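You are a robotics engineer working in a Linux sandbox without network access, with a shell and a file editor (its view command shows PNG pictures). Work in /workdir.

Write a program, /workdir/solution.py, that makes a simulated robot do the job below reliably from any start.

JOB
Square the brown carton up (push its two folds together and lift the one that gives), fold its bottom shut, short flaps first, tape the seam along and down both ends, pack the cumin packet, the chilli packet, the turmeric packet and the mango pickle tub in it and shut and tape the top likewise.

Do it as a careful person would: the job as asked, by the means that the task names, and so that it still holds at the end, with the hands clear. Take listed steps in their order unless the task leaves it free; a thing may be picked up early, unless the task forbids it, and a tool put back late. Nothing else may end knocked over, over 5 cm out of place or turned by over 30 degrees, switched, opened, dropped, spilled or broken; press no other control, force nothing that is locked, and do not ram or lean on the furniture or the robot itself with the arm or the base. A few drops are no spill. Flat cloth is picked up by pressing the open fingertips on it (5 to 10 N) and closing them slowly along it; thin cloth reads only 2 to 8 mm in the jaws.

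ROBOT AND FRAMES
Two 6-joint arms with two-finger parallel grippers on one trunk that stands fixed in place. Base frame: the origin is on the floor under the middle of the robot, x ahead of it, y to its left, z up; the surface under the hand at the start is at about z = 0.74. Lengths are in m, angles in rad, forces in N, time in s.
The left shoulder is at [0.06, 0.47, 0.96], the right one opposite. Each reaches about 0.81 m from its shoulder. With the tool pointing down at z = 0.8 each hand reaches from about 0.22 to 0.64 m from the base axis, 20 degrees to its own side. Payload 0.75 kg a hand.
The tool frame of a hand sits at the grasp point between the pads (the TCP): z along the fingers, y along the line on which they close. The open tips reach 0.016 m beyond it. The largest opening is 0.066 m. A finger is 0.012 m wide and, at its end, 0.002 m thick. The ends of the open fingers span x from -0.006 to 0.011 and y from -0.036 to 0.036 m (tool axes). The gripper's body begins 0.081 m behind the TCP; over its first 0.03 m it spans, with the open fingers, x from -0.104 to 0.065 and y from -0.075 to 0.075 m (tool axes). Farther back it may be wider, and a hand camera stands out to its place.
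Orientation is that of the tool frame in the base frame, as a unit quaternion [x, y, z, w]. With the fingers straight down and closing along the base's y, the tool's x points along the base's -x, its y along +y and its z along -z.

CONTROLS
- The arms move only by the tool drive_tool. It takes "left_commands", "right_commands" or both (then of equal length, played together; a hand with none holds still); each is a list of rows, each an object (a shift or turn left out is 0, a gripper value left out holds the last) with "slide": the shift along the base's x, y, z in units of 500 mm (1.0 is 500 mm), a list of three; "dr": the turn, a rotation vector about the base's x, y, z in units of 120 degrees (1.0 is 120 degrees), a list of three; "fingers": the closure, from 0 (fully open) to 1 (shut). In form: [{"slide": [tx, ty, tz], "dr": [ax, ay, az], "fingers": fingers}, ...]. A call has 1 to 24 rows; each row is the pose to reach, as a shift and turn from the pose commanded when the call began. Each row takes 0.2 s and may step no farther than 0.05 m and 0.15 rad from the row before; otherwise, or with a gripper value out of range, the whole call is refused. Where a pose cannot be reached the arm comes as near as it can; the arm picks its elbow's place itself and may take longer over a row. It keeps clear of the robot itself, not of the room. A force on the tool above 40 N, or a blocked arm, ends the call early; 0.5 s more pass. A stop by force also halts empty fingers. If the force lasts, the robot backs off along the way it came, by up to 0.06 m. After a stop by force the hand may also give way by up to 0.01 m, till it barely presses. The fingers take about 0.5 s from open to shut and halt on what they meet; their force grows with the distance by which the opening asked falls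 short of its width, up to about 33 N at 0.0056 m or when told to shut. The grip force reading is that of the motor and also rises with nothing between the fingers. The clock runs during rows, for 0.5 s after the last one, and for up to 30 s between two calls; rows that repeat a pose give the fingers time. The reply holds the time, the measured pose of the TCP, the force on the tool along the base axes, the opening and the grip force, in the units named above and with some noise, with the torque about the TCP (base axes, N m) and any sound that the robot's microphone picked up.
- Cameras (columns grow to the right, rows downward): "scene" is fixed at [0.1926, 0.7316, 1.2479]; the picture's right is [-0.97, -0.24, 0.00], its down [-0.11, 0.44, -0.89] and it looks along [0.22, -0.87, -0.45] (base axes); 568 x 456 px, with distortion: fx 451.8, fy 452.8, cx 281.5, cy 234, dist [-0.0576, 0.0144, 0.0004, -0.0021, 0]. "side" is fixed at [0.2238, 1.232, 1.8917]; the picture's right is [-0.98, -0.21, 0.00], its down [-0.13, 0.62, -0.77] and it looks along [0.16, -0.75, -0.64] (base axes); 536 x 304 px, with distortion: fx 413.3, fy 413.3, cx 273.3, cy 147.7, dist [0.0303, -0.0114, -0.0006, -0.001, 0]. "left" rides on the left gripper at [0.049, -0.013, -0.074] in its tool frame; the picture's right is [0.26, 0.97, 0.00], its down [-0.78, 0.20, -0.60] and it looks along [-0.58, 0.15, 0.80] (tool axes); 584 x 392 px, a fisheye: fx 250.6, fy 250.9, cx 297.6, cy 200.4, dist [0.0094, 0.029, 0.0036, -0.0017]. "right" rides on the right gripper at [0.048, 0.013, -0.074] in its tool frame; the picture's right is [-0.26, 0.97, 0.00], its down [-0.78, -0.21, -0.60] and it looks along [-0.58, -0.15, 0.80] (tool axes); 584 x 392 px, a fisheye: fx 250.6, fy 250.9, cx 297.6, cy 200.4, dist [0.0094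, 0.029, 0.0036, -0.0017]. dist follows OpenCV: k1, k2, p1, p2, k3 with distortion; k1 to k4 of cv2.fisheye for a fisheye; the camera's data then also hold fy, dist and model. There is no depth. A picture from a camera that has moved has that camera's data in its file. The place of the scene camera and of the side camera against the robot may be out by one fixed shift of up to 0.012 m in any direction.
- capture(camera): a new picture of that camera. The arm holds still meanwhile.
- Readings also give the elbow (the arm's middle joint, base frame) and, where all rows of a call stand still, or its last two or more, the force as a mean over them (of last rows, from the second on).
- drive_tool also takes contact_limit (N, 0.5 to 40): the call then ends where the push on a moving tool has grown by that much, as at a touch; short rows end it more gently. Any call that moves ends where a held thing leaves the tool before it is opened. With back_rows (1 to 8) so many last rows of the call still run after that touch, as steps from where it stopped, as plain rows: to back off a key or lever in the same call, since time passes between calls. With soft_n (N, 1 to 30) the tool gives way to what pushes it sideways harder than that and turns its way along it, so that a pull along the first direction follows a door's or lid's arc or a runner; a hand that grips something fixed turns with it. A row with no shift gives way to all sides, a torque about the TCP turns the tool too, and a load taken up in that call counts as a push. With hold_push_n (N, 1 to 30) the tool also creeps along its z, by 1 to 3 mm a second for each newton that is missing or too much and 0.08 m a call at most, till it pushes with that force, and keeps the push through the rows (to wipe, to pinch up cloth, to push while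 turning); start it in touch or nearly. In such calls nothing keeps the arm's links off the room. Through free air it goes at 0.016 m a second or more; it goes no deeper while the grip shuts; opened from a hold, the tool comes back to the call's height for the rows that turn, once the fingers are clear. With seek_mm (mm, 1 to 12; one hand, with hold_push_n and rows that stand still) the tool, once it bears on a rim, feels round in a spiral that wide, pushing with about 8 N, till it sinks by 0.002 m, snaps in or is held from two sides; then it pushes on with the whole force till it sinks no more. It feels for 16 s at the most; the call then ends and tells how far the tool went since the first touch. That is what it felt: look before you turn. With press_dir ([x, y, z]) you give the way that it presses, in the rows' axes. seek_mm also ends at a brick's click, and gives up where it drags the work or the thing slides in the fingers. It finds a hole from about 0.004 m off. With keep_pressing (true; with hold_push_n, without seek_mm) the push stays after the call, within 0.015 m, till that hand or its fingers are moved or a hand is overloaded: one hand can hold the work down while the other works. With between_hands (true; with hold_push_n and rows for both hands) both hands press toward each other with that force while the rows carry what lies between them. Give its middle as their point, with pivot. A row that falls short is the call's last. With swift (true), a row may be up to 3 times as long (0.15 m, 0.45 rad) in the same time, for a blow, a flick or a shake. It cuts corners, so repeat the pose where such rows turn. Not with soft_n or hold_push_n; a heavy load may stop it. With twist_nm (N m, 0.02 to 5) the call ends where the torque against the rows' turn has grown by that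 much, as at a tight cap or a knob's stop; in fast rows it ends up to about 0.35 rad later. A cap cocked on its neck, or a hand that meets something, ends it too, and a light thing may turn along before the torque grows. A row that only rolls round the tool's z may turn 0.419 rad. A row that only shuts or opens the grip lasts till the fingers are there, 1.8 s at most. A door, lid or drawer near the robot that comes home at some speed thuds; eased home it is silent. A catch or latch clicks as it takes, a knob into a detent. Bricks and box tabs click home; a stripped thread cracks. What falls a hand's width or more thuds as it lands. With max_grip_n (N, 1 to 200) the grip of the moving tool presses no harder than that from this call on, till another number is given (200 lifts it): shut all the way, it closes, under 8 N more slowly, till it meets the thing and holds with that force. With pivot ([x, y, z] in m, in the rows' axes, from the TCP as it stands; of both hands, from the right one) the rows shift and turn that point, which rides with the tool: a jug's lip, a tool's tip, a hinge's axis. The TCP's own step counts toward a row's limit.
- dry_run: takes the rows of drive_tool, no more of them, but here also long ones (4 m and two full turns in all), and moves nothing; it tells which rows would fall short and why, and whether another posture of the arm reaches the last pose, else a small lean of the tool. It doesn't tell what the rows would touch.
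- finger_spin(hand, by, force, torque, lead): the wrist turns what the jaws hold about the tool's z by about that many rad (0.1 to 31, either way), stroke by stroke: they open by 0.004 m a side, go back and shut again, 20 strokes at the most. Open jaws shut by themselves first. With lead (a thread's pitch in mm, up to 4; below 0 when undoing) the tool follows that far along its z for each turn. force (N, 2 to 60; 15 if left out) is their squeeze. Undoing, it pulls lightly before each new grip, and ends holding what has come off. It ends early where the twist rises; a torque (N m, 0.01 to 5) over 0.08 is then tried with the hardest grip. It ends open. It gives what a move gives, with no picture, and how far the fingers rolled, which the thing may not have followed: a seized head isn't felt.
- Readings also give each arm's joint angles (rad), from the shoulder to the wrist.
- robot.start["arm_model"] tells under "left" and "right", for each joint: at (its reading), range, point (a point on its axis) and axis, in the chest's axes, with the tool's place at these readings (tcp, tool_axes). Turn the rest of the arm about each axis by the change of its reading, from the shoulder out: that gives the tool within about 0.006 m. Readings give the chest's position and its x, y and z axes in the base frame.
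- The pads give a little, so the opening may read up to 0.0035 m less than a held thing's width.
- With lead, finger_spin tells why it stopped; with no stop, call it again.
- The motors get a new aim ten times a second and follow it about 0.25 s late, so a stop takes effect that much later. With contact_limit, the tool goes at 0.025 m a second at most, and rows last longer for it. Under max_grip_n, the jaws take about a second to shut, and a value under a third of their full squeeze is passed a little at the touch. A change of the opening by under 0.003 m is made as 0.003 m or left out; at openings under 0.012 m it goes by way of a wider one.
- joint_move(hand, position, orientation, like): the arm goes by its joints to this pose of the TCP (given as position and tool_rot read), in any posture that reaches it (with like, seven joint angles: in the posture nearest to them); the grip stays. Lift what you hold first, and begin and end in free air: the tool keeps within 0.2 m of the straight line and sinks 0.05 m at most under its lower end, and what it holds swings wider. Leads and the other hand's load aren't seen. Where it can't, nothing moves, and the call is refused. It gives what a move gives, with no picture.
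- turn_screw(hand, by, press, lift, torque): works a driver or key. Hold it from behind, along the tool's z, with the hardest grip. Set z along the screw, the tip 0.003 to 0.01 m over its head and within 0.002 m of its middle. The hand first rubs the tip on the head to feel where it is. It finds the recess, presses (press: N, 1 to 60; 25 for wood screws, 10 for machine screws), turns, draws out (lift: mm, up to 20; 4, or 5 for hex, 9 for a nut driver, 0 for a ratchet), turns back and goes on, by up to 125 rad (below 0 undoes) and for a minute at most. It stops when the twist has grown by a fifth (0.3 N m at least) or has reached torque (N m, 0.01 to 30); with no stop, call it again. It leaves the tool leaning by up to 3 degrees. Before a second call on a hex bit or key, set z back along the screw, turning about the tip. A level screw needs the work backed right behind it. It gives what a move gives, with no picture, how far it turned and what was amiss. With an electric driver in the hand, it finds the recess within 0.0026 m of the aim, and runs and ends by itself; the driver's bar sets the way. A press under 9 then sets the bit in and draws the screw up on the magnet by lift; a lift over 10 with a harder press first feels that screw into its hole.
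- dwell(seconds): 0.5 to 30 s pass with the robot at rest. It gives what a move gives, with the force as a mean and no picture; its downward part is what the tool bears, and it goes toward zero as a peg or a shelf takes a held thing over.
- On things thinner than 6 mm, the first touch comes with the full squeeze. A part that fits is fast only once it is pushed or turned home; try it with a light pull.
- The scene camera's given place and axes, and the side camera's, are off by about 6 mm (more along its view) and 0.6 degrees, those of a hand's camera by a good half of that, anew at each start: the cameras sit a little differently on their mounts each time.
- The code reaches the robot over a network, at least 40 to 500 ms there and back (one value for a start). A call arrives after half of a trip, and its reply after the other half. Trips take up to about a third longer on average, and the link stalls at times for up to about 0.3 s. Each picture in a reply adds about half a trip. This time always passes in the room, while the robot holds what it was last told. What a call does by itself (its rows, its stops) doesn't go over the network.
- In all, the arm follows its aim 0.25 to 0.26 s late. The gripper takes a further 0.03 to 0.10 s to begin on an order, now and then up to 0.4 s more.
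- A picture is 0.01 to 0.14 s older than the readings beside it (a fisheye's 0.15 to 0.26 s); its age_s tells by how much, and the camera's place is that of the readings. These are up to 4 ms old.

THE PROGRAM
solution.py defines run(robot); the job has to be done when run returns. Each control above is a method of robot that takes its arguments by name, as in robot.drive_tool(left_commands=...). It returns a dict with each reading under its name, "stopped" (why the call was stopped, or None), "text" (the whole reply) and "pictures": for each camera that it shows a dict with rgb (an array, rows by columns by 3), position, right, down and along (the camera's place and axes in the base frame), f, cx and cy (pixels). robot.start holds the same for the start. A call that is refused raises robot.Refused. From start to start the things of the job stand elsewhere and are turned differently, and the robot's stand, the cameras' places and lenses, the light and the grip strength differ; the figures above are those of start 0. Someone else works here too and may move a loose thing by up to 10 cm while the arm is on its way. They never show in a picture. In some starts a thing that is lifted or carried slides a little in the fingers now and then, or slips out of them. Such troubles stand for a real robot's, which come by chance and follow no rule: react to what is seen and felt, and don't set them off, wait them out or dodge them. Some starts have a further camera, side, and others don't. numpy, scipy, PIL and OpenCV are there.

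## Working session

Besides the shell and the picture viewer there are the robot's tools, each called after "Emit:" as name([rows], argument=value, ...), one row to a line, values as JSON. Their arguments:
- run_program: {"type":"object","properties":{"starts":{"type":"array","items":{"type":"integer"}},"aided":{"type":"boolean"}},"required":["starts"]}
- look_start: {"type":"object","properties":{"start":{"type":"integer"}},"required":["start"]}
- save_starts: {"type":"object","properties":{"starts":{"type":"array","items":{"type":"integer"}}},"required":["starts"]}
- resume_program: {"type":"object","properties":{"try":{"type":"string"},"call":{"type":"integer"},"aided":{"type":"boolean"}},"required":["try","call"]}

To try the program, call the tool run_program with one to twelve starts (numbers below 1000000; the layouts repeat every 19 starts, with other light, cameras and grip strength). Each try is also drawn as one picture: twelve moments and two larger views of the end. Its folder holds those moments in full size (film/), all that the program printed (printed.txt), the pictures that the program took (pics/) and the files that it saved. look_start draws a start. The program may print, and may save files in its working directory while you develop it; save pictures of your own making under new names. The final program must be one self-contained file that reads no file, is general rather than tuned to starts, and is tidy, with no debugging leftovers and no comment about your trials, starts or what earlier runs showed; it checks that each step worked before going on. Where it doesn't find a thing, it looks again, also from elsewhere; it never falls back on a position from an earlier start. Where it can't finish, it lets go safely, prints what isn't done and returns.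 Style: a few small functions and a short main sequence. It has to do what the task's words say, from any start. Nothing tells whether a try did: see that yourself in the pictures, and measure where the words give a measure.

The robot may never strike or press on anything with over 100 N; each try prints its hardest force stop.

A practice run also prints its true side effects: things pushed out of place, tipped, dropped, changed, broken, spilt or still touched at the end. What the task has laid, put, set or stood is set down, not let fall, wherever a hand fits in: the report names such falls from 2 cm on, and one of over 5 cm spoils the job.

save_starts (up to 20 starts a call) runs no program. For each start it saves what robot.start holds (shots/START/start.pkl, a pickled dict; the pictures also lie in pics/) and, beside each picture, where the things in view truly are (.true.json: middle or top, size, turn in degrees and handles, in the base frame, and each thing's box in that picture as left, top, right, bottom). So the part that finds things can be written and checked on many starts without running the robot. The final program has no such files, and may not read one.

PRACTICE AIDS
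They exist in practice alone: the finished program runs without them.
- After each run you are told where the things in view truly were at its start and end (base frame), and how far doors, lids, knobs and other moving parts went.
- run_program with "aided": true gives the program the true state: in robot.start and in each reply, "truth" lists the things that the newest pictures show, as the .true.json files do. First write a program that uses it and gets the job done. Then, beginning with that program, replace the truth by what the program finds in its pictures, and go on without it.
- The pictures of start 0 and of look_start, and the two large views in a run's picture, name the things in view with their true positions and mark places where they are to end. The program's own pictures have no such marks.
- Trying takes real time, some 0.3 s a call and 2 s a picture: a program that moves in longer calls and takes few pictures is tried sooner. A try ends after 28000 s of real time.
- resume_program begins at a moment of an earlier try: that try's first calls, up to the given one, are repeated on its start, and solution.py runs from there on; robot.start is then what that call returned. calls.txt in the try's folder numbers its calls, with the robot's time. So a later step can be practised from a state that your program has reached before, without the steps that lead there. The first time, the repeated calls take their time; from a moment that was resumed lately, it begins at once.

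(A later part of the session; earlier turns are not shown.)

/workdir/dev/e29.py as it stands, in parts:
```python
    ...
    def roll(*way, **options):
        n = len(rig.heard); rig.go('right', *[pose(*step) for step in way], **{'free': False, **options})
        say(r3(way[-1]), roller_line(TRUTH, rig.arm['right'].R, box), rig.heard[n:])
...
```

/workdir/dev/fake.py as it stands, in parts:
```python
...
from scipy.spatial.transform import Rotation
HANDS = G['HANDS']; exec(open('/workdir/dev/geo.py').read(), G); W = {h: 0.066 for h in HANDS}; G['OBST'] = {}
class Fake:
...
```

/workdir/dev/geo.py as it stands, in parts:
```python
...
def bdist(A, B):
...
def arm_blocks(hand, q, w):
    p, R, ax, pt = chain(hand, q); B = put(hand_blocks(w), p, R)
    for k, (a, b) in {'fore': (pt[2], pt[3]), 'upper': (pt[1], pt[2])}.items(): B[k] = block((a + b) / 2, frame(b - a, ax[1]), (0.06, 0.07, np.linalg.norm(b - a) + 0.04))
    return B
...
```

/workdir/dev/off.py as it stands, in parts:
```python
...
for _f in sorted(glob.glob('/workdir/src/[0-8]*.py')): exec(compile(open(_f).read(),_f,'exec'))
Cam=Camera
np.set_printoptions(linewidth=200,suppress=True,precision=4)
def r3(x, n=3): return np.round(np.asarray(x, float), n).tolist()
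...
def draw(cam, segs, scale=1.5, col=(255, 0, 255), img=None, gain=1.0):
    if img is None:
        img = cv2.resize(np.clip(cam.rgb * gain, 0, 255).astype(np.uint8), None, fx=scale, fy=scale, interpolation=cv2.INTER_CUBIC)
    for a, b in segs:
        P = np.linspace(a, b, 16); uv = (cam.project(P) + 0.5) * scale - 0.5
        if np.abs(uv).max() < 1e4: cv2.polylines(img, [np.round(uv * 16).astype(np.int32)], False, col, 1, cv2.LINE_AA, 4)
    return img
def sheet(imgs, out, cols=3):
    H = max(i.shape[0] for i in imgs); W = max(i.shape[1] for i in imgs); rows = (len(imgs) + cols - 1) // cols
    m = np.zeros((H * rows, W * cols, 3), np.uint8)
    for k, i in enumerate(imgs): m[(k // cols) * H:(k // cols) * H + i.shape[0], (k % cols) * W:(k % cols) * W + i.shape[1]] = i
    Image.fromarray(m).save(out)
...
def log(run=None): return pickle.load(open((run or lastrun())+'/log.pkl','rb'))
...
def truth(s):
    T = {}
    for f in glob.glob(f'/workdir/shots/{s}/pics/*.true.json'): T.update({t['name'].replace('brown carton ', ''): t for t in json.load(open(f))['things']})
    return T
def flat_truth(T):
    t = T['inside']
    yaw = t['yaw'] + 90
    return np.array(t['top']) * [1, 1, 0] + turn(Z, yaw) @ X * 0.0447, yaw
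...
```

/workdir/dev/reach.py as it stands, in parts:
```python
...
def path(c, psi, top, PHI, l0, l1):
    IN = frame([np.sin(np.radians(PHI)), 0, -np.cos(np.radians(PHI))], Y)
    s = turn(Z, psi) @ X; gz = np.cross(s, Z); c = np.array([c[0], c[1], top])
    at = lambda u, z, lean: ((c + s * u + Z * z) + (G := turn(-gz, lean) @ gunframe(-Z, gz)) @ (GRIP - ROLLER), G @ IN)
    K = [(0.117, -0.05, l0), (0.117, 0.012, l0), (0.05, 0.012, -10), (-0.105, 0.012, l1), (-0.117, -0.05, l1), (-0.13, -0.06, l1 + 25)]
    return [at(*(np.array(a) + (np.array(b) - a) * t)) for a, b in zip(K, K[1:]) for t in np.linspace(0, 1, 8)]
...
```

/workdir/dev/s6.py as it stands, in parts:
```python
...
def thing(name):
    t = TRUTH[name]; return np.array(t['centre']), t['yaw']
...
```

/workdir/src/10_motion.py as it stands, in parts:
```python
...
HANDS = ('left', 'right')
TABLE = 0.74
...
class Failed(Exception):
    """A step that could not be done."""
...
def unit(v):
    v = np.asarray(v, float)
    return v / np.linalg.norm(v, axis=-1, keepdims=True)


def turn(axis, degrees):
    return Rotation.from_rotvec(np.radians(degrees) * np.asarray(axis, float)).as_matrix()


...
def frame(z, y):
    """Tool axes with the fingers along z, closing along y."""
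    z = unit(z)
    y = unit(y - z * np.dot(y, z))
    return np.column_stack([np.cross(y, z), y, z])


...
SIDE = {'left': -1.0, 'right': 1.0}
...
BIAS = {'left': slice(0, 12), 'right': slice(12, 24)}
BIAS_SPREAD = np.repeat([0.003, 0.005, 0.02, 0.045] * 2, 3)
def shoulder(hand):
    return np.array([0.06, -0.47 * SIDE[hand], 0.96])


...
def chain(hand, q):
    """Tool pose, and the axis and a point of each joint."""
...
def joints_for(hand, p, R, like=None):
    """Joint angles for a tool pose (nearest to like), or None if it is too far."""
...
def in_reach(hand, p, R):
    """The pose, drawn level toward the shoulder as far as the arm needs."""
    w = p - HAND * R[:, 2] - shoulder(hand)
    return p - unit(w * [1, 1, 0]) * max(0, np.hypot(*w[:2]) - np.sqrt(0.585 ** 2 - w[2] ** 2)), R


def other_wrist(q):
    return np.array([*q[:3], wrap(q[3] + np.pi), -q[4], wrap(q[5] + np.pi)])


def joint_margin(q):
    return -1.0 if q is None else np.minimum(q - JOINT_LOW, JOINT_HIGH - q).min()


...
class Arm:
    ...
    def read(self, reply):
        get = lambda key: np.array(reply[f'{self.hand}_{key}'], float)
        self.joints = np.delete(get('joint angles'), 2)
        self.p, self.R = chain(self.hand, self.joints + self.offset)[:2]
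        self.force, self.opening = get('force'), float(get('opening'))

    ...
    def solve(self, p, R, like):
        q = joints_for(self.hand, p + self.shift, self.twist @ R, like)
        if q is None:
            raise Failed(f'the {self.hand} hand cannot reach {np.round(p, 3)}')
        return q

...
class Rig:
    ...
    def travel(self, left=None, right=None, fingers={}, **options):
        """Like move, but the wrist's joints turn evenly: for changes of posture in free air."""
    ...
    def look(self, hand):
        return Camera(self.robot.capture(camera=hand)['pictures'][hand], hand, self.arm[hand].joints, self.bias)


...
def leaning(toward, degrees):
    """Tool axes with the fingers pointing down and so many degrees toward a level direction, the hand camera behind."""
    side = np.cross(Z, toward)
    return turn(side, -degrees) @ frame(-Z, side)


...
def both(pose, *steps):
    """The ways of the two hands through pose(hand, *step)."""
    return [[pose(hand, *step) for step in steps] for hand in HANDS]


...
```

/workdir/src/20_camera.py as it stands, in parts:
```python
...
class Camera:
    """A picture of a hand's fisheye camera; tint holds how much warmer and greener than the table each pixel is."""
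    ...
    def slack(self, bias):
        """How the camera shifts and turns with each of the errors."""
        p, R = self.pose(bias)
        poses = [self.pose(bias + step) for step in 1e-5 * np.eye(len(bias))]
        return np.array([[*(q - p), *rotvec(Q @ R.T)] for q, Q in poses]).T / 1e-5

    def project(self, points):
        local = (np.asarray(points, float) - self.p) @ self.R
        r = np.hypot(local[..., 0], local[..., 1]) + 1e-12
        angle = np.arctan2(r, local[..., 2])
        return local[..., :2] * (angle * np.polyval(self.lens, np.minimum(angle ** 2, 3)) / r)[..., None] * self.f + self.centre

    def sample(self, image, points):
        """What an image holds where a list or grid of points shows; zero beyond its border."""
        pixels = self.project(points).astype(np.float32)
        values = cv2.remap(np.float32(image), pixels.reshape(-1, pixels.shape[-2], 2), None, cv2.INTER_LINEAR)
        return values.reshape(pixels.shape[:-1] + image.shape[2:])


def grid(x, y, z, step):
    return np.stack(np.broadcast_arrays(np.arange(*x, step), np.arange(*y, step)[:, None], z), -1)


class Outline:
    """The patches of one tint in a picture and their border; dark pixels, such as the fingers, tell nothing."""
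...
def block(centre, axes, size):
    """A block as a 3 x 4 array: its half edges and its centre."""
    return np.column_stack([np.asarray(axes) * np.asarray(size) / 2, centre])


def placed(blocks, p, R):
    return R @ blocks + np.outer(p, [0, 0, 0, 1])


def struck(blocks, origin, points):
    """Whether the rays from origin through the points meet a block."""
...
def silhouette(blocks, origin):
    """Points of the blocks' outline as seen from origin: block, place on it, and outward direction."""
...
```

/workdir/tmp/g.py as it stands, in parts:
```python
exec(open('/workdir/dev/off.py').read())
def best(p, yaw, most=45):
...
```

View /workdir/tmp/a.png

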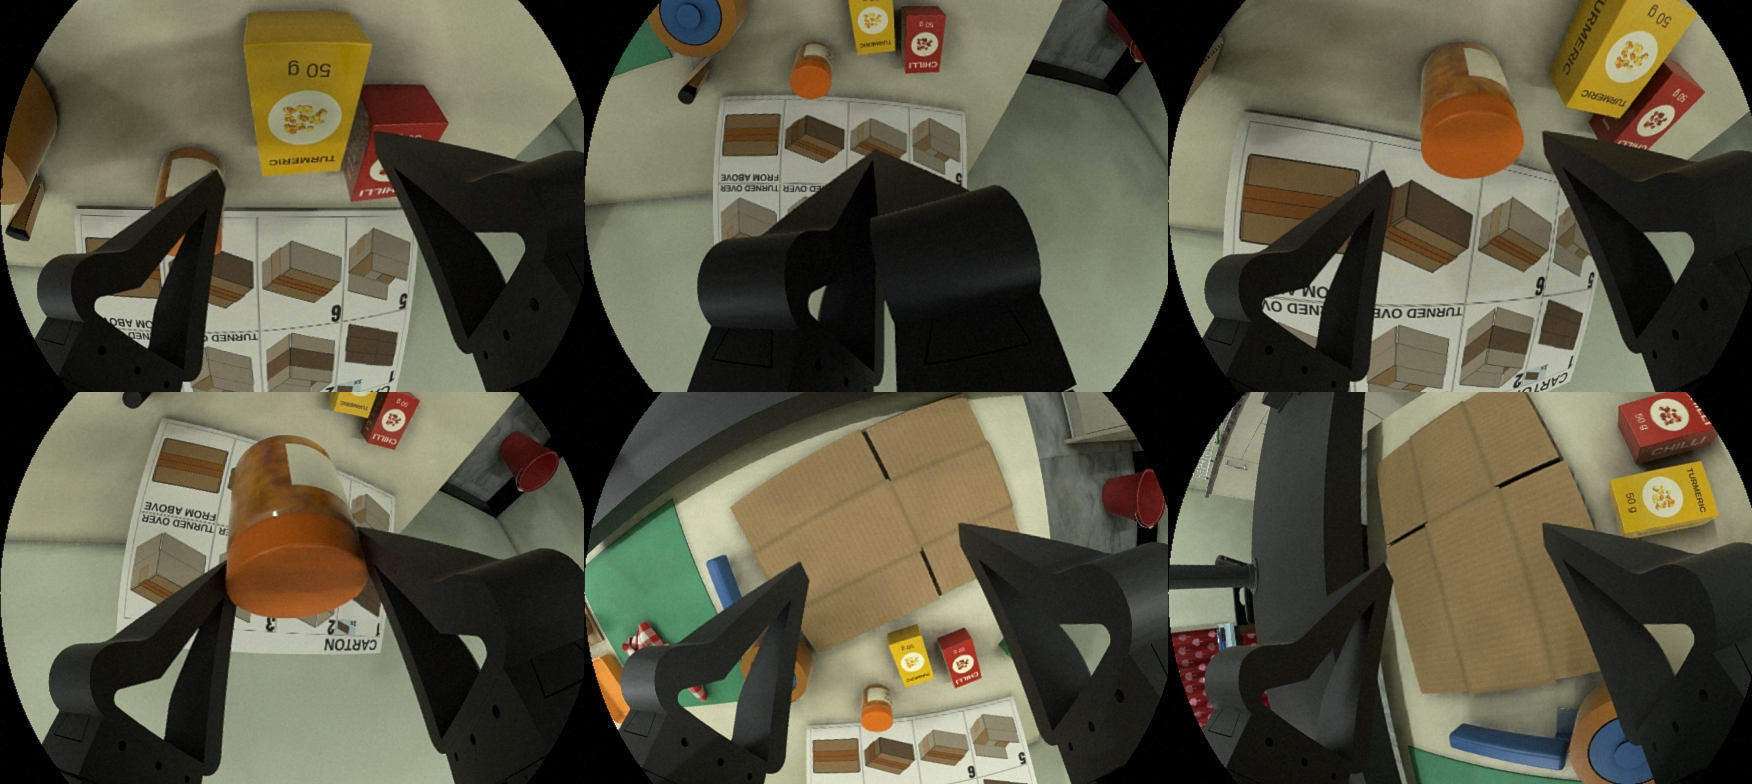

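```bash
cd /workdir; cat > src/30_things.py <<'E'
# ---------------------------------------------------------------- the things

LENGTH, WIDTH, HEIGHT, FLAP, CARD = 0.21, 0.15, 0.101, 0.076, 0.0035
PACKET = np.array([0.085, 0.048, 0.036])
TUB_RADIUS, TUB_HEIGHT = 0.026, 0.068

# Ranges of warmth and of greenness.
TINTS = {'carton': ((0.2, 1.5), (-0.2, 0.3)), 'tape gun': ((-2.0, -0.35), (-0.5, 0.25)), 'tape': ((0.75, 2.0), (-0.3, 0.5)),
         'cumin packet': ((-0.7, 0.3), (0.24, 2.0)), 'chilli packet': ((0.2, 2.5), (-2.5, -0.28)),
         'turmeric packet': ((0.4, 3.0), (0.42, 2.0)), 'mango pickle tub': ((1.1, 3.0), (-0.4, 0.35))}


def slab(x, y, z):
    """An upright block between pairs of coordinates."""
    return block(np.mean([x, y, z], 1), np.eye(3), np.ptp([x, y, z], axis=1))


def disc(x, y, radius, z):
    size = 2 * radius * np.cos(np.pi / 12), 2 * radius * np.sin(np.pi / 12), np.ptp(z)
    return [block([x, y, np.mean(z)], turn(Z, angle), size) for angle in range(0, 180, 30)]


class Thing:
    """Something on the table: its tinted blocks, the heights at which they show its plan, and where it was last seen."""

    def __init__(self, name, parts, levels, turns=range(0, 180, 6)):
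        self.name, self.parts, self.levels, self.turns = name, np.array(parts), levels, turns
        self.middle, self.yaw = np.array([0.45, 0.0, TABLE]), 0.0

    @property
    def axes(self):
        return turn(Z, self.yaw)

    def at(self, x=0.0, y=0.0, z=0.0):
        return self.middle + self.axes @ [x, y, z]

    def moved(self, middle, yaw):
        self.middle, self.yaw = np.append(middle[:2], TABLE), yaw

    def blocks(self):
        return placed(self.parts, self.middle, self.axes)

    def plan(self):
        return self.parts

    def fit(self, rig, outlines, pose, **options):
        """Refines a pose (x, y, yaw); gives it with the share of the outline that was found."""
        return fit(rig, lambda v: placed(self.parts, [*v[:2], TABLE], turn(Z, v[2])), pose, [0.02, 0.02, 8], outlines, **options)


def packet(name):
    return Thing(name, [block(Z * PACKET[2] / 2, np.eye(3), PACKET)], (0.004, 0.032))


def tub(name):
    return Thing(name, disc(0, 0, TUB_RADIUS, (TUB_HEIGHT - 0.016, TUB_HEIGHT)), (0.06,), [0])


def tape_gun():
    parts = [slab((-0.153, -0.035), (-0.028, -0.006), (0.012, 0.046)), *disc(0.036, 0.008, 0.037, (0.054, 0.056))]
    return Thing('tape gun', parts, (0.045,), range(-180, 180, 6))


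def carton_blocks(corner=90.0, upper=(0, 0, 0, 0), lower=(0, 0, 0, 0)):
    """Each wall with its two flaps, about the carton's middle, the seam along x; in the order -y, +x, +y, -x."""
    long, short = X * LENGTH, turn(Z, corner) @ X * WIDTH
    blocks = []
    for k, (edge, middle) in enumerate(((long, -short / 2), (short, long / 2), (-long, short / 2), (-short, -long / 2))):
        along, size = unit(edge), np.linalg.norm(edge)
        out = np.cross(along, Z)
        middle = middle + out * CARD / 2
        blocks.append(block(middle, np.column_stack([along, out, Z]), (size + CARD, CARD, HEIGHT)))
        for end, angle in ((Z, np.radians(upper[k])), (-Z, np.radians(lower[k]))):
            way = end * np.cos(angle) - out * np.sin(angle)
            hinge = middle + end * (HEIGHT / 2 - 0.004 * (k % 2))
            blocks.append(block(hinge + way * FLAP / 2, np.column_stack([along, np.cross(along, way), way]), (size - 0.005, CARD, FLAP)))
    return np.array(blocks)


class LyingCarton(Thing):
    """The carton on a long wall, whose middle is its origin; the folds run along x and the corner opens from -y."""

    def __init__(self):
        super().__init__('carton', [], (0.005,), range(-60, 61, 4))
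        self.opened(2.0)

    def opened(self, corner):
        R = np.column_stack([-Y, Z, -X])
        self.corner, self.parts = corner, placed(carton_blocks(corner), Z * CARD + R @ turn(Z, corner) @ X * WIDTH / 2, R)
        self.levels = (0.005, WIDTH * np.sin(np.radians(corner)))


class Carton(Thing):
    """The standing carton with its seam along x; flaps holds how far the upper ones are bent."""

    def __init__(self, middle, yaw, upright):
        self.upright, self.flaps, self.corner = upright, np.zeros(4), 90.0
        self.name, self.turns, self.rim = 'carton', range(-45, 135, 4), HEIGHT + (0.002 if upright else FLAP - 0.001)
        self.levels = 0.005, self.rim
        self.moved(middle, yaw)

    @property
    def parts(self):
        return self.shape(self.corner, self.flaps)

    def shape(self, corner, flaps):
        blocks = carton_blocks(corner, flaps, [90 * self.upright] * 4)
        return placed(blocks, Z * (self.rim - HEIGHT / 2), turn(Z, 45 - corner / 2))

    def plan(self):
        return block(0 * Z, np.eye(3), (LENGTH + 2 * CARD, WIDTH + 2 * CARD, CARD))[None]

    def fit(self, rig, outlines, pose):
        def shape(v):
            return placed(self.shape(v[3], v[4:]), [*v[:2], TABLE], turn(Z, v[2]))

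        return fit(rig, shape, [*pose, 90, *self.flaps], [0.02, 0.02, 8, 4, 8, 8, 8, 8], outlines)

    def at(self, x=0.0, y=0.0, z=0.0):
        """A point, from the middle of the rim."""
        return super().at(x, y, z + self.rim)

    def flap(self, index, angle, radius, sideways=0.0):
        """A point on the outer face of an upper flap, and that face's normal."""
        out = turn(Z, self.yaw + 90 * (index - 1)) @ X
        side = np.cross(Z, out)
        bend = turn(side, -angle)
        hinge = self.at(z=-0.004 * (index % 2)) + out * ((LENGTH if index % 2 else WIDTH) + CARD) / 2
        return hinge + bend @ (Z * radius + out * CARD / 2) + side * sideways, bend @ out

    def moved(self, middle, yaw):
        """The seam's heading is kept between -45 and 135 degrees."""
        halves = int((yaw + 45) // 180)
        super().moved(middle, yaw - 180 * halves)
        self.flaps = np.roll(self.flaps, 2 * halves)


# ---------------------------------------------------------------- finding things

CELL = 0.004
VIEWS = (55, 55), (85, 68), (30, 65)


def rough_pose(thing, outlines):
    """Where the thing's plan best matches a top view made of the pictures."""
    table = grid((0.12, 0.78), (-0.5, 0.55), TABLE, CELL)
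    votes = np.array([o.camera.sample(o.vote, table + Z * z) for o in outlines for z in thing.levels])
    view = np.where(votes.min(0) < -0.5, -1, votes.max(0))
    span = int(np.abs(thing.plan()[:, :2]).sum(2).max() * 1.5 / CELL) + 6
    cells = grid(*[(-span * CELL, (span + 0.5) * CELL)] * 2, 0, CELL)
    plan = np.float32(struck(thing.plan(), Z * 100, cells.reshape(-1, 3))).reshape(cells.shape[:2])
    border = cv2.dilate(plan, np.ones((9, 9))) - cv2.dilate(plan, np.ones((3, 3)))
    pattern, best = plan / plan.sum() - border / border.sum(), (-np.inf,)
    for yaw in thing.turns:
        score = cv2.filter2D(view, -1, cv2.warpAffine(pattern, cv2.getRotationMatrix2D((span, span), -yaw, 1), plan.shape), borderType=0)
        best = max(best, (score.max(), *table.reshape(-1, 3)[score.argmax(), :2], yaw))
    return best[0] / 2, best[1:]


def recognise(rig, thing, cameras, **options):
    """Takes the thing's pose from the pictures; tells whether it was found in them."""
    outlines = [Outline(camera, TINTS[thing.name]) for camera in cameras]
    score, pose = rough_pose(thing, outlines)
    pose, share = thing.fit(rig, outlines, pose, **options)
    found = score > 0.3 and share > 0.5
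    if found:
        thing.moved(pose[:2], pose[2])
    return found


def viewpoint(hand, target, heading, elevation, distance=0.4, spin=0):
    """A pose from which the hand's camera sees the target clear of the fingers."""
    toward = turn(Z, SIDE[hand] * heading) @ X
    R = leaning(toward, 76 - elevation)
    sight = R @ turn(Y, -14) @ Z
    R = turn(sight, SIDE[hand] * spin) @ R
    return in_reach(hand, target - sight * distance - R @ [0.049, 0, -0.074], R)


def survey(rig, target, *view):
    rig.travel(*both(viewpoint, (target, *view)), fingers=dict(left=0, right=0))
    return [rig.look(hand) for hand in HANDS]


def locate(rig, *things):
    """Finds things, looking from other places while one is missing; gives the last pictures."""
    missing = things
    for view in VIEWS:
        cameras = survey(rig, np.mean([thing.middle + Z * np.mean(thing.levels) for thing in missing], 0), *view)
        missing = [thing for thing in missing if not recognise(rig, thing, cameras)]
        if not missing:
            return cameras
    raise Failed(f'the {missing[0].name} was not found')


E
rm -f src/30_carton.py
python3 - <<'E'
s=open('/workdir/dev/off.py').read()
s=s.replace("Cam=Camera\n","""def Cam(pic, hand='left', joints=np.zeros(6), bias=BIAS_SPREAD*0):
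    pic=dict(pic); pic.setdefault('fy',pic['f'])
    c=Camera(pic,hand,joints,bias); c.rgb=pic['rgb']; return c
class R0:
    def __init__(s): s.bias, s.certainty = np.zeros(24), np.diag(BIAS_SPREAD ** -2.0)
    def calibrate(s, b, c): s.bias, s.certainty = b, c
def cams(run, bias=None):
    out = []
    for e in log(run):
        if 'left_position' in e['o']: last = e['o']
        if e['cam'] in HANDS:
            b = bias if bias is not None else e['bias'][:24] if e.get('bias') is not None else BIAS_SPREAD*0
            out.append(Cam(e['pic'], e['cam'], np.delete(last[e['cam'] + '_joint angles'], 2), b)); out[-1].n=e['n']
    return out
def startcams(s):
    S=pickle.load(open(f'/workdir/shots/{s}/start.pkl','rb')); return [Cam(S['pictures'][h],h,np.delete(S[h+'_joint angles'],2)) for h in HANDS]
def overlay(cam, B, scale=0.7, ol=None, gain=1.3):
    im=draw(cam,[],scale,gain=gain)
    if ol is not None:
        for a in ol.points: cv2.circle(im,tuple(np.int32(a*scale)),0,(0,255,255),-1)
    i,sp,n=silhouette(B,cam.p)
    for a in cam.project(np.einsum('nij,nj->ni',B[i],sp)): cv2.circle(im,tuple(np.int32(np.clip(a*scale,-999,999))),1,(255,0,255),-1)
    return im
def all_things(): return [packet(n+' packet') for n in ('cumin','chilli','turmeric')]+[tub('mango pickle tub'),tape_gun()]
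def true_pose(T,th):
    if isinstance(th,LyingCarton): t=T['brown carton']; return np.array([*t['centre'][:2],t['yaw']+90])
    t=T['blue tape gun' if th.name=='tape gun' else th.name]; return np.array([*t['centre'][:2],t['yaw']+90*('packet' in th.name)])
def perr(th,tp):
    d=(th.yaw-tp[2]+90)%180-90 if 'gun' not in th.name else (th.yaw-tp[2]+180)%360-180
    return f"{(th.middle[0]-tp[0])*1000:.0f},{(th.middle[1]-tp[1])*1000:.0f},{d*('tub' not in th.name):.1f}"
""")
open('/workdir/dev/off.py','w').write(s)
E
cat > tmp/t.py <<'E'
exec(open('dev/off.py').read())
B0=pickle.load(open('tmp/bias.pkl','rb'))
acc={}
for s in (4,1,7):
    T=truth(s); C=cams(f'runs/031_start{s}',B0[s][0][:24])
    for th in all_things()+[LyingCarton()]:
        tp=true_pose(T,th); th.moved(tp[:2],tp[2]); B=th.blocks().copy()
        P=np.einsum('bij,nj->bni',B,np.c_[np.random.uniform(-.75,.75,(300,3)),np.ones(300)]).reshape(-1,3)
        for c in C:
            v=c.sample(np.dstack([c.tint,c.light]),P); acc.setdefault((th.name),[]).append(v[(v[:,2]>30)&(np.abs(v[:,:2]).max(1)>0.15)])
    for c in C:
        P=grid((0.23,0.68),(-0.2,0.2),TABLE,0.01).reshape(-1,3); v=c.sample(np.dstack([c.tint,c.light]),P); acc.setdefault('table',[]).append(v[(v[:,2]>45)&(np.abs(v[:,:2]).max(1)<0.25)])
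for k,v in acc.items():
    v=np.vstack(v); print(k,len(v)); print(np.percentile(v,[2,10,30,50,70,90,98],axis=0).T.round(2))
E
python3 tmp/t.py
```

```text
Traceback (most recent call last):
  File "/workdir/tmp/t.py", line 7, in <module>
    tp=true_pose(T,th); th.moved(tp[:2],tp[2]); B=th.blocks().copy()
  File "<string>", line 30, in true_pose
KeyError: 'blue tape gun'
```

```bash
cd /workdir; python3 - <<'E'
exec(open('dev/off.py').read())
for s in range(19):
    T=truth(s); print(s,[k for k in T if 'flap' not in k and 'wall' not in k], [os.path.basename(f)[4:-10] for f in glob.glob(f'shots/{s}/pics/*.true.json')])
E
```

```text
0 ['brown carton', 'cumin packet', 'inside', 'chilli packet', 'turmeric packet', 'mango pickle tub', 'blue tape gun'] ['side', 'scene', 'right', 'left']
1 ['brown carton', 'cumin packet', 'inside', 'chilli packet', 'turmeric packet', 'mango pickle tub', 'blue tape gun'] ['side', 'scene', 'right', 'left']
2 ['brown carton', 'cumin packet', 'inside', 'chilli packet', 'turmeric packet', 'mango pickle tub', 'blue tape gun'] ['side', 'scene', 'right', 'left']
3 ['brown carton', 'cumin packet', 'inside', 'chilli packet', 'turmeric packet', 'mango pickle tub', 'blue tape gun'] ['side', 'scene', 'right', 'left']
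4 ['brown carton', 'cumin packet', 'inside', 'chilli packet', 'turmeric packet', 'mango pickle tub', 'blue tape gun'] ['side', 'scene', 'right', 'left']
5 ['brown carton', 'cumin packet', 'inside', 'chilli packet', 'turmeric packet', 'mango pickle tub', 'blue tape gun'] ['side', 'scene', 'right', 'left']
6 ['cumin packet', 'inside', 'chilli packet', 'turmeric packet', 'mango pickle tub', 'blue tape gun'] ['side', 'scene', 'right', 'left']
7 ['brown carton', 'cumin packet', 'inside', 'chilli packet', 'turmeric packet', 'mango pickle tub', 'mister bottle', 'mister pump', 'mister board', 'orange tray', 'duster'] ['side', 'scene', 'right', 'left']
8 ['brown carton', 'cumin packet', 'inside', 'chilli packet', 'turmeric packet', 'mango pickle tub', 'mister bottle', 'mister board', 'mister pump', 'duster', 'orange tray'] ['side', 'scene', 'right', 'left']
9 ['brown carton', 'cumin packet', 'inside', 'chilli packet', 'turmeric packet', 'mango pickle tub', 'blue tape gun', 'duster'] ['side', 'scene', 'right', 'left']
10 ['brown carton', 'cumin packet', 'inside', 'chilli packet', 'turmeric packet', 'mango pickle tub', 'blue tape gun'] ['side', 'scene', 'right', 'left']
11 ['brown carton', 'cumin packet', 'inside', 'chilli packet', 'turmeric packet', 'mango pickle tub', 'blue tape gun'] ['side', 'scene', 'right', 'left']
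12 ['brown carton', 'cumin packet', 'inside', 'chilli packet', 'turmeric packet', 'mango pickle tub', 'blue tape gun', 'duster'] ['side', 'scene', 'right', 'left']
13 ['brown carton', 'cumin packet', 'inside', 'chilli packet', 'turmeric packet', 'mango pickle tub', 'mister bottle', 'mister pump', 'mister board', 'duster', 'orange tray', 'salt pot', 'coriander pot'] ['side', 'scene', 'right', 'left']
14 ['brown carton', 'cumin packet', 'inside', 'chilli packet', 'turmeric packet', 'mango pickle tub', 'mister bottle', 'mister board', 'mister pump', 'duster', 'orange tray'] ['side', 'scene', 'right', 'left']
15 ['brown carton', 'cumin packet', 'inside', 'chilli packet', 'turmeric packet', 'mango pickle tub', 'blue tape gun'] ['side', 'scene', 'right', 'left']
16 ['brown carton', 'cumin packet', 'inside', 'chilli packet', 'turmeric packet', 'mango pickle tub', 'blue tape gun'] ['side', 'scene', 'right', 'left']
17 ['brown carton', 'cumin packet', 'inside', 'chilli packet', 'turmeric packet', 'mango pickle tub', 'mister bottle', 'mister pump', 'mister board', 'orange tray', 'duster', 'coriander pot'] ['side', 'scene', 'right', 'left']
18 ['cumin packet', 'inside', 'chilli packet', 'turmeric packet', 'mango pickle tub', 'blue tape gun'] ['side', 'scene', 'right', 'left']
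```

```bash
cd /workdir; rm tmp/a.png; python3 - <<'E'
exec(open('dev/off.py').read())
ims=[]
for s in (7,13,17):
    for h in ('side','left','right'):
        ims.append(np.uint8(np.clip(np.array(Image.open(glob.glob(f'shots/{s}/pics/*_{h}.png')[0]).convert('RGB'))*1.25,0,255)))
    for f in glob.glob(f'shots/{s}/pics/*.true.json'): print(s,f[-16:],[t['name'] for t in json.load(open(f))['things'] if 'flap' not in t['name'] and 'wall' not in t['name']])
sheet(ims,'tmp/a.png',3)
E
```

```text
7 0_side.true.json ['brown carton', 'cumin packet', 'brown carton inside', 'chilli packet', 'turmeric packet', 'mango pickle tub', 'mister bottle', 'mister pump', 'mister board', 'orange tray', 'duster']
7 _scene.true.json ['brown carton', 'cumin packet', 'brown carton inside', 'chilli packet', 'turmeric packet', 'mango pickle tub', 'mister bottle', 'mister pump', 'mister board', 'orange tray', 'duster']
7 _right.true.json ['brown carton', 'cumin packet', 'brown carton inside', 'chilli packet', 'turmeric packet', 'mango pickle tub', 'mister bottle', 'mister pump', 'mister board', 'orange tray', 'duster']
7 0_left.true.json ['brown carton', 'cumin packet', 'brown carton inside', 'chilli packet', 'turmeric packet', 'mango pickle tub', 'mister bottle', 'mister pump', 'mister board', 'orange tray', 'duster']
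13 0_side.true.json ['brown carton', 'cumin packet', 'brown carton inside', 'chilli packet', 'turmeric packet', 'mango pickle tub', 'mister bottle', 'mister pump', 'mister board', 'duster', 'orange tray', 'salt pot', 'coriander pot']
13 _scene.true.json ['brown carton', 'cumin packet', 'brown carton inside', 'chilli packet', 'turmeric packet', 'mango pickle tub', 'mister bottle', 'mister pump', 'mister board', 'duster', 'orange tray', 'salt pot', 'coriander pot']
13 _right.true.json ['brown carton', 'cumin packet', 'brown carton inside', 'chilli packet', 'turmeric packet', 'mango pickle tub', 'mister bottle', 'mister pump', 'mister board', 'duster', 'orange tray', 'salt pot', 'coriander pot']
13 0_left.true.json ['brown carton', 'cumin packet', 'brown carton inside', 'chilli packet', 'turmeric packet', 'mango pickle tub', 'mister bottle', 'mister pump', 'mister board', 'duster', 'orange tray', 'salt pot', 'coriander pot']
17 0_side.true.json ['brown carton', 'cumin packet', 'brown carton inside', 'chilli packet', 'turmeric packet', 'mango pickle tub', 'mister bottle', 'mister pump', 'mister board', 'orange tray', 'duster', 'coriander pot']
17 _scene.true.json ['brown carton', 'cumin packet', 'brown carton inside', 'chilli packet', 'turmeric packet', 'mango pickle tub', 'mister bottle', 'mister pump', 'mister board', 'orange tray', 'duster', 'coriander pot']
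17 _right.true.json ['brown carton', 'cumin packet', 'brown carton inside', 'chilli packet', 'turmeric packet', 'mango pickle tub', 'mister bottle', 'mister pump', 'mister board', 'orange tray', 'duster', 'coriander pot']
17 0_left.true.json ['brown carton', 'cumin packet', 'brown carton inside', 'chilli packet', 'turmeric packet', 'mango pickle tub', 'mister bottle', 'mister pump', 'mister board', 'orange tray', 'duster', 'coriander pot']
```

View /workdir/tmp/a.png

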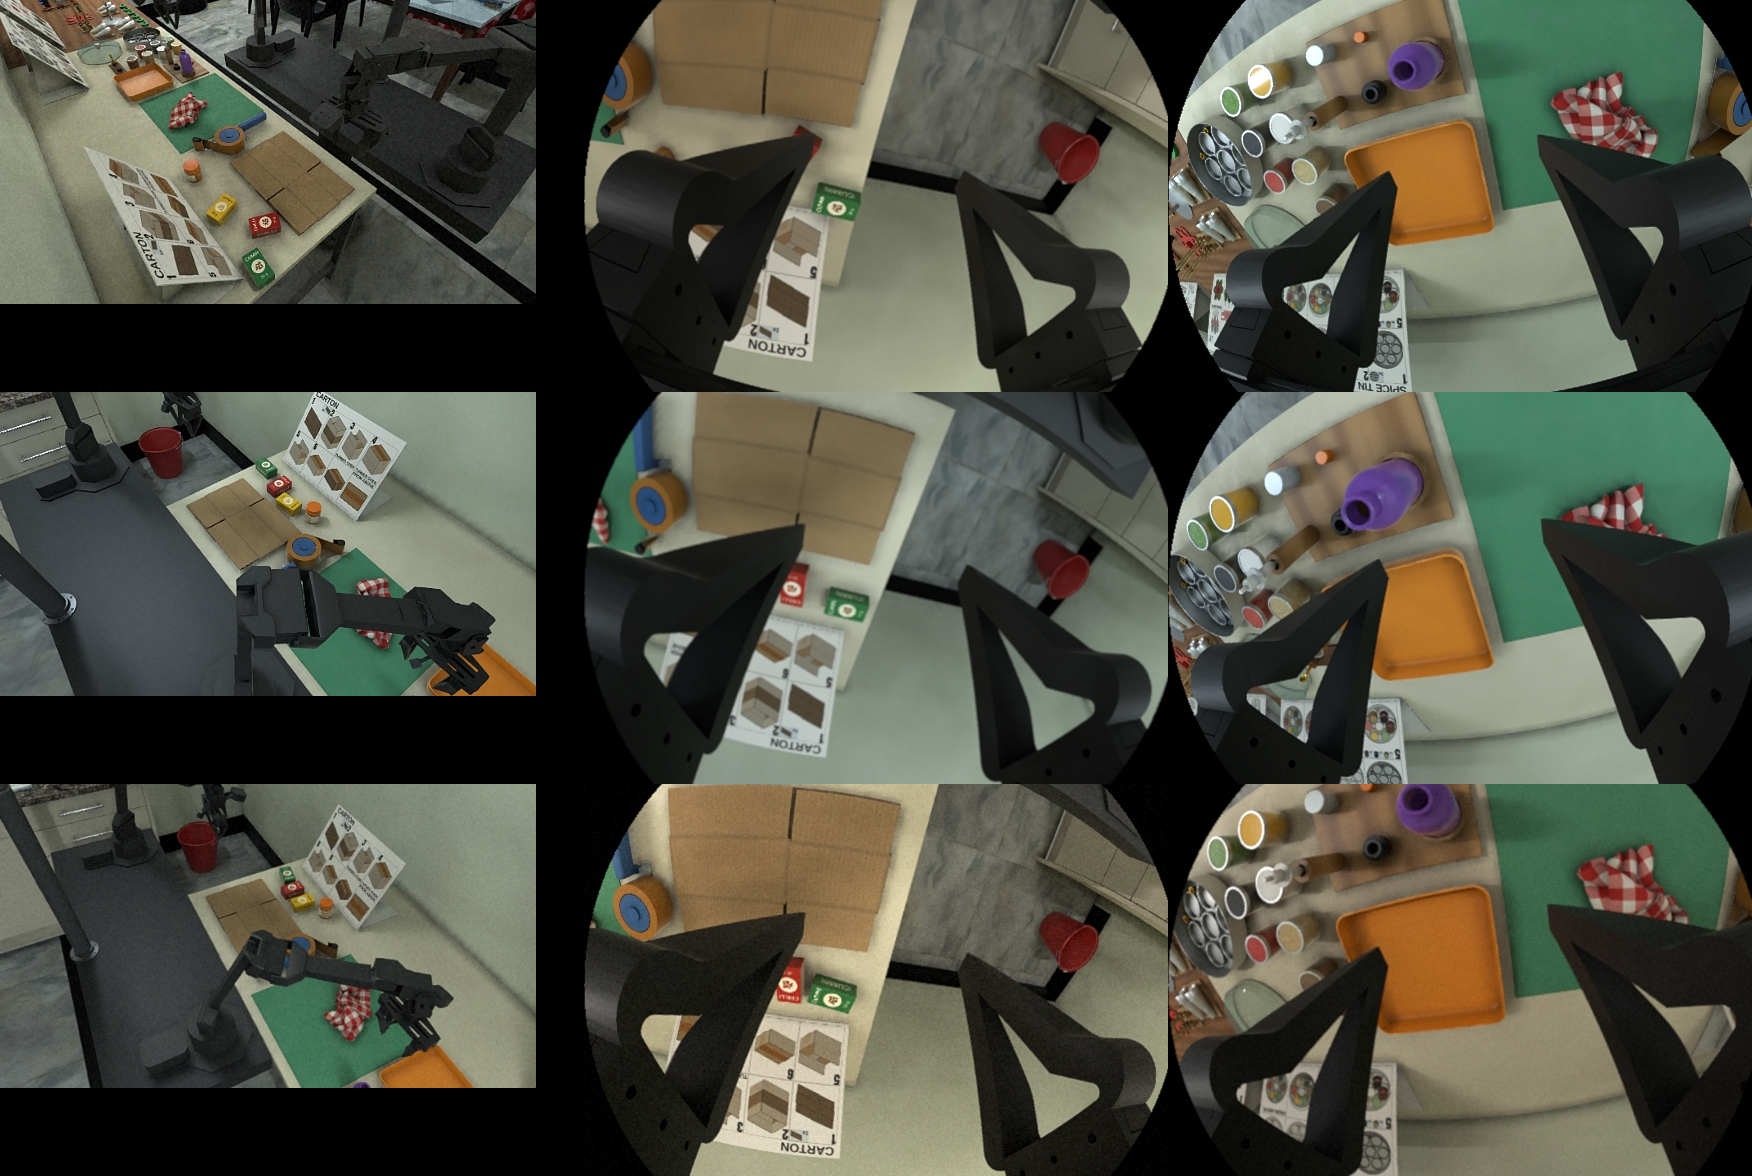

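```bash
cd /workdir; python3 - <<'E'
s=open('dev/off.py').read()
s=s.replace("""    if isinstance(th,LyingCarton): t=T['brown carton']; return np.array([*t['centre'][:2],t['yaw']+90])
    t=T['blue tape gun' if th.name=='tape gun' else th.name]; return""","""    if isinstance(th,LyingCarton): o,y=flat_truth(T); return np.array([*o[:2],y])
    t=T.get('blue tape gun' if th.name=='tape gun' else th.name)
    if t is None: return np.zeros(3)
    return""")
open('dev/off.py','w').write(s)
E
python3 tmp/t.py
```

```text
cumin packet 18046
[[ -0.3   -0.25  -0.19  -0.15  -0.1   -0.06   0.17]
 [ -0.09   0.21   0.5    0.77   0.88   0.99   1.11]
 [ 35.99  54.93  69.9   81.72  94.69 114.72 149.16]]
chilli packet 20975
[[  0.14   0.29   0.69   0.94   1.04   1.14   1.22]
 [ -1.1   -1.03  -0.93  -0.83  -0.62  -0.24  -0.16]
 [ 54.25  74.47  94.45 118.37 133.49 156.12 181.54]]
turmeric packet 21539
[[ -0.18   0.26   0.83   1.32   1.5    1.68   2.  ]
 [ -0.08   0.12   0.5    0.93   1.09   1.26   1.55]
 [ 35.73  86.57 123.09 148.18 163.9  178.95 194.49]]
mango pickle tub 113682
[[ -0.19   1.08   1.36   1.45   1.52   1.66   1.8 ]
 [ -0.1    0.04   0.16   0.21   0.26   0.34   0.44]
 [ 32.53 114.61 133.09 145.65 157.93 169.44 180.36]]
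tape gun 109593
[[ -1.25  -1.05  -0.95  -0.87  -0.56  -0.21   0.25]
 [ -0.18  -0.14  -0.11  -0.08  -0.05  -0.02   0.07]
 [ 34.78  39.53  66.14  90.55 103.69 118.08 139.35]]
carton 317031
[[  0.28   0.32   0.34   0.35   0.36   0.37   0.39]
 [ -0.01   0.     0.01   0.02   0.03   0.04   0.06]
 [ 77.33  92.   101.83 107.98 113.69 121.5  128.64]]
table 50810
[[ -0.05  -0.02   0.     0.02   0.04   0.11   0.22]
 [ -0.1   -0.03  -0.01  -0.     0.01   0.02   0.07]
 [ 55.34  87.79 116.58 130.96 142.85 157.79 175.61]]
```

```bash
cd /workdir; cat > tmp/t.py <<'E'
exec(open('dev/off.py').read()); exec(open('dev/geo.py').read())
rng=np.random.default_rng(0)
S=pickle.load(open('shots/4/start.pkl','rb')); base=startcams(4)
def posture(h,p,R):
    q=joints_for(h,p,R); 
    return None if q is None else (q if q[4]>0 else other_wrist(q))
targets=[np.array([x,y,TABLE]) for x in (0.32,0.41) for y in (-0.06,0.1)]
cands=[]
for v in product((20,40,60,80,100,120),(40,50,60,70),(0.3,0.37),(-100,-70,-35,0,35,70,100)):
    ok=True
    for t in targets:
        Q={}
        for h in HANDS:
            p,R=viewpoint(h,t,*v); q=posture(h,p,R); Q[h]=q
            if joint_margin(q)<0.25 or q[4]<0.3 or p[2]<0.88 or abs(q[3])>2 or q[2]>2.7 or abs(q[5])>2.6 or np.linalg.norm(p-shoulder(h))<0.3: ok=False; break
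        if not ok: break
        A,B=(arm_blocks(h,Q[h],0.066) for h in HANDS)
        if t is targets[0] and bdist(A,B)[0]<0.06: ok=False; break
    if ok: cands.append(v)
print(len(cands))
t=np.array([0.36,0.02,TABLE]); info={}
for v in cands:
    I=np.zeros((27,27))
    for c in base:
        h=c.hand; c.joints=posture(h,*viewpoint(h,t,*v)); J=c.slack(np.zeros(24)); p,_=c.pose(np.zeros(24))
        K=np.zeros((6,3)); K[0,0]=K[1,1]=-1; K[:3,2]=-np.cross(Z,p-t); K[5,2]=-1
        J=np.c_[J,K]/np.repeat([0.002,0.006],3)[:,None]; I+=J.T@J
    info[v]=I
work=[]
for h in HANDS:
    s=SIDE[h]
    for p,R in [([0.33,-s*0.1,0.76],leaning(Y*s,35)),([0.33,-s*0.1,0.85],frame(s*Y,s*Z)),([0.33,0,0.9],leaning(X,0)),([0.53,-s*0.05,0.77],leaning(unit([1,s,0]),30)),([0.38,-s*0.1,0.9],leaning(Y*s,46))]:
        q=posture(h,np.array(p),R); P,_,ax,pt=chain(h,q); J=np.zeros((3,27)); J[:,BIAS[h].start+6:BIAS[h].stop]=np.cross(ax,P-pt).T; work.append(J)
W=np.vstack(work); P0=np.diag(np.r_[BIAS_SPREAD,0.05,0.05,0.2]**-2.)
def cost(L): return np.sqrt(np.trace(W@np.linalg.solve(P0+sum(info[v] for v in L),W.T))/len(work))*1000
for n in (4,6,8,12):
    L=[cands[i] for i in rng.choice(len(cands),n)]
    for it in range(3):
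        for k in range(n): L[k]=min(cands,key=lambda v:cost(L[:k]+[v]+L[k+1:]))
    print(n,round(cost(L),2),sorted(L))
E
time python3 tmp/t.py
```

```text
87
4 2.76 [(40, 50, 0.3, 35), (60, 60, 0.37, -100), (120, 40, 0.37, -100), (120, 50, 0.3, 100)]
6 2.33 [(40, 50, 0.3, 35), (60, 60, 0.37, -100), (60, 60, 0.37, -100), (120, 40, 0.37, -100), (120, 40, 0.37, 35), (120, 50, 0.3, 100)]
8 2.02 [(40, 50, 0.3, 35), (40, 50, 0.3, 35), (60, 60, 0.37, -100), (60, 60, 0.37, -100), (100, 40, 0.37, -100), (120, 40, 0.37, -100), (120, 50, 0.3, 100), (120, 50, 0.3, 100)]
12 1.66 [(40, 50, 0.3, 35), (40, 50, 0.3, 35), (60, 50, 0.3, 100), (60, 60, 0.37, -100), (60, 60, 0.37, -100), (60, 60, 0.37, -100), (120, 40, 0.37, -100), (120, 40, 0.37, -100), (120, 40, 0.37, -100), (120, 50, 0.3, 100), (120, 50, 0.3, 100), (120, 50, 0.3, 100)]
real	0m4.690s
user	0m4.661s
sys	0m0.102s
```

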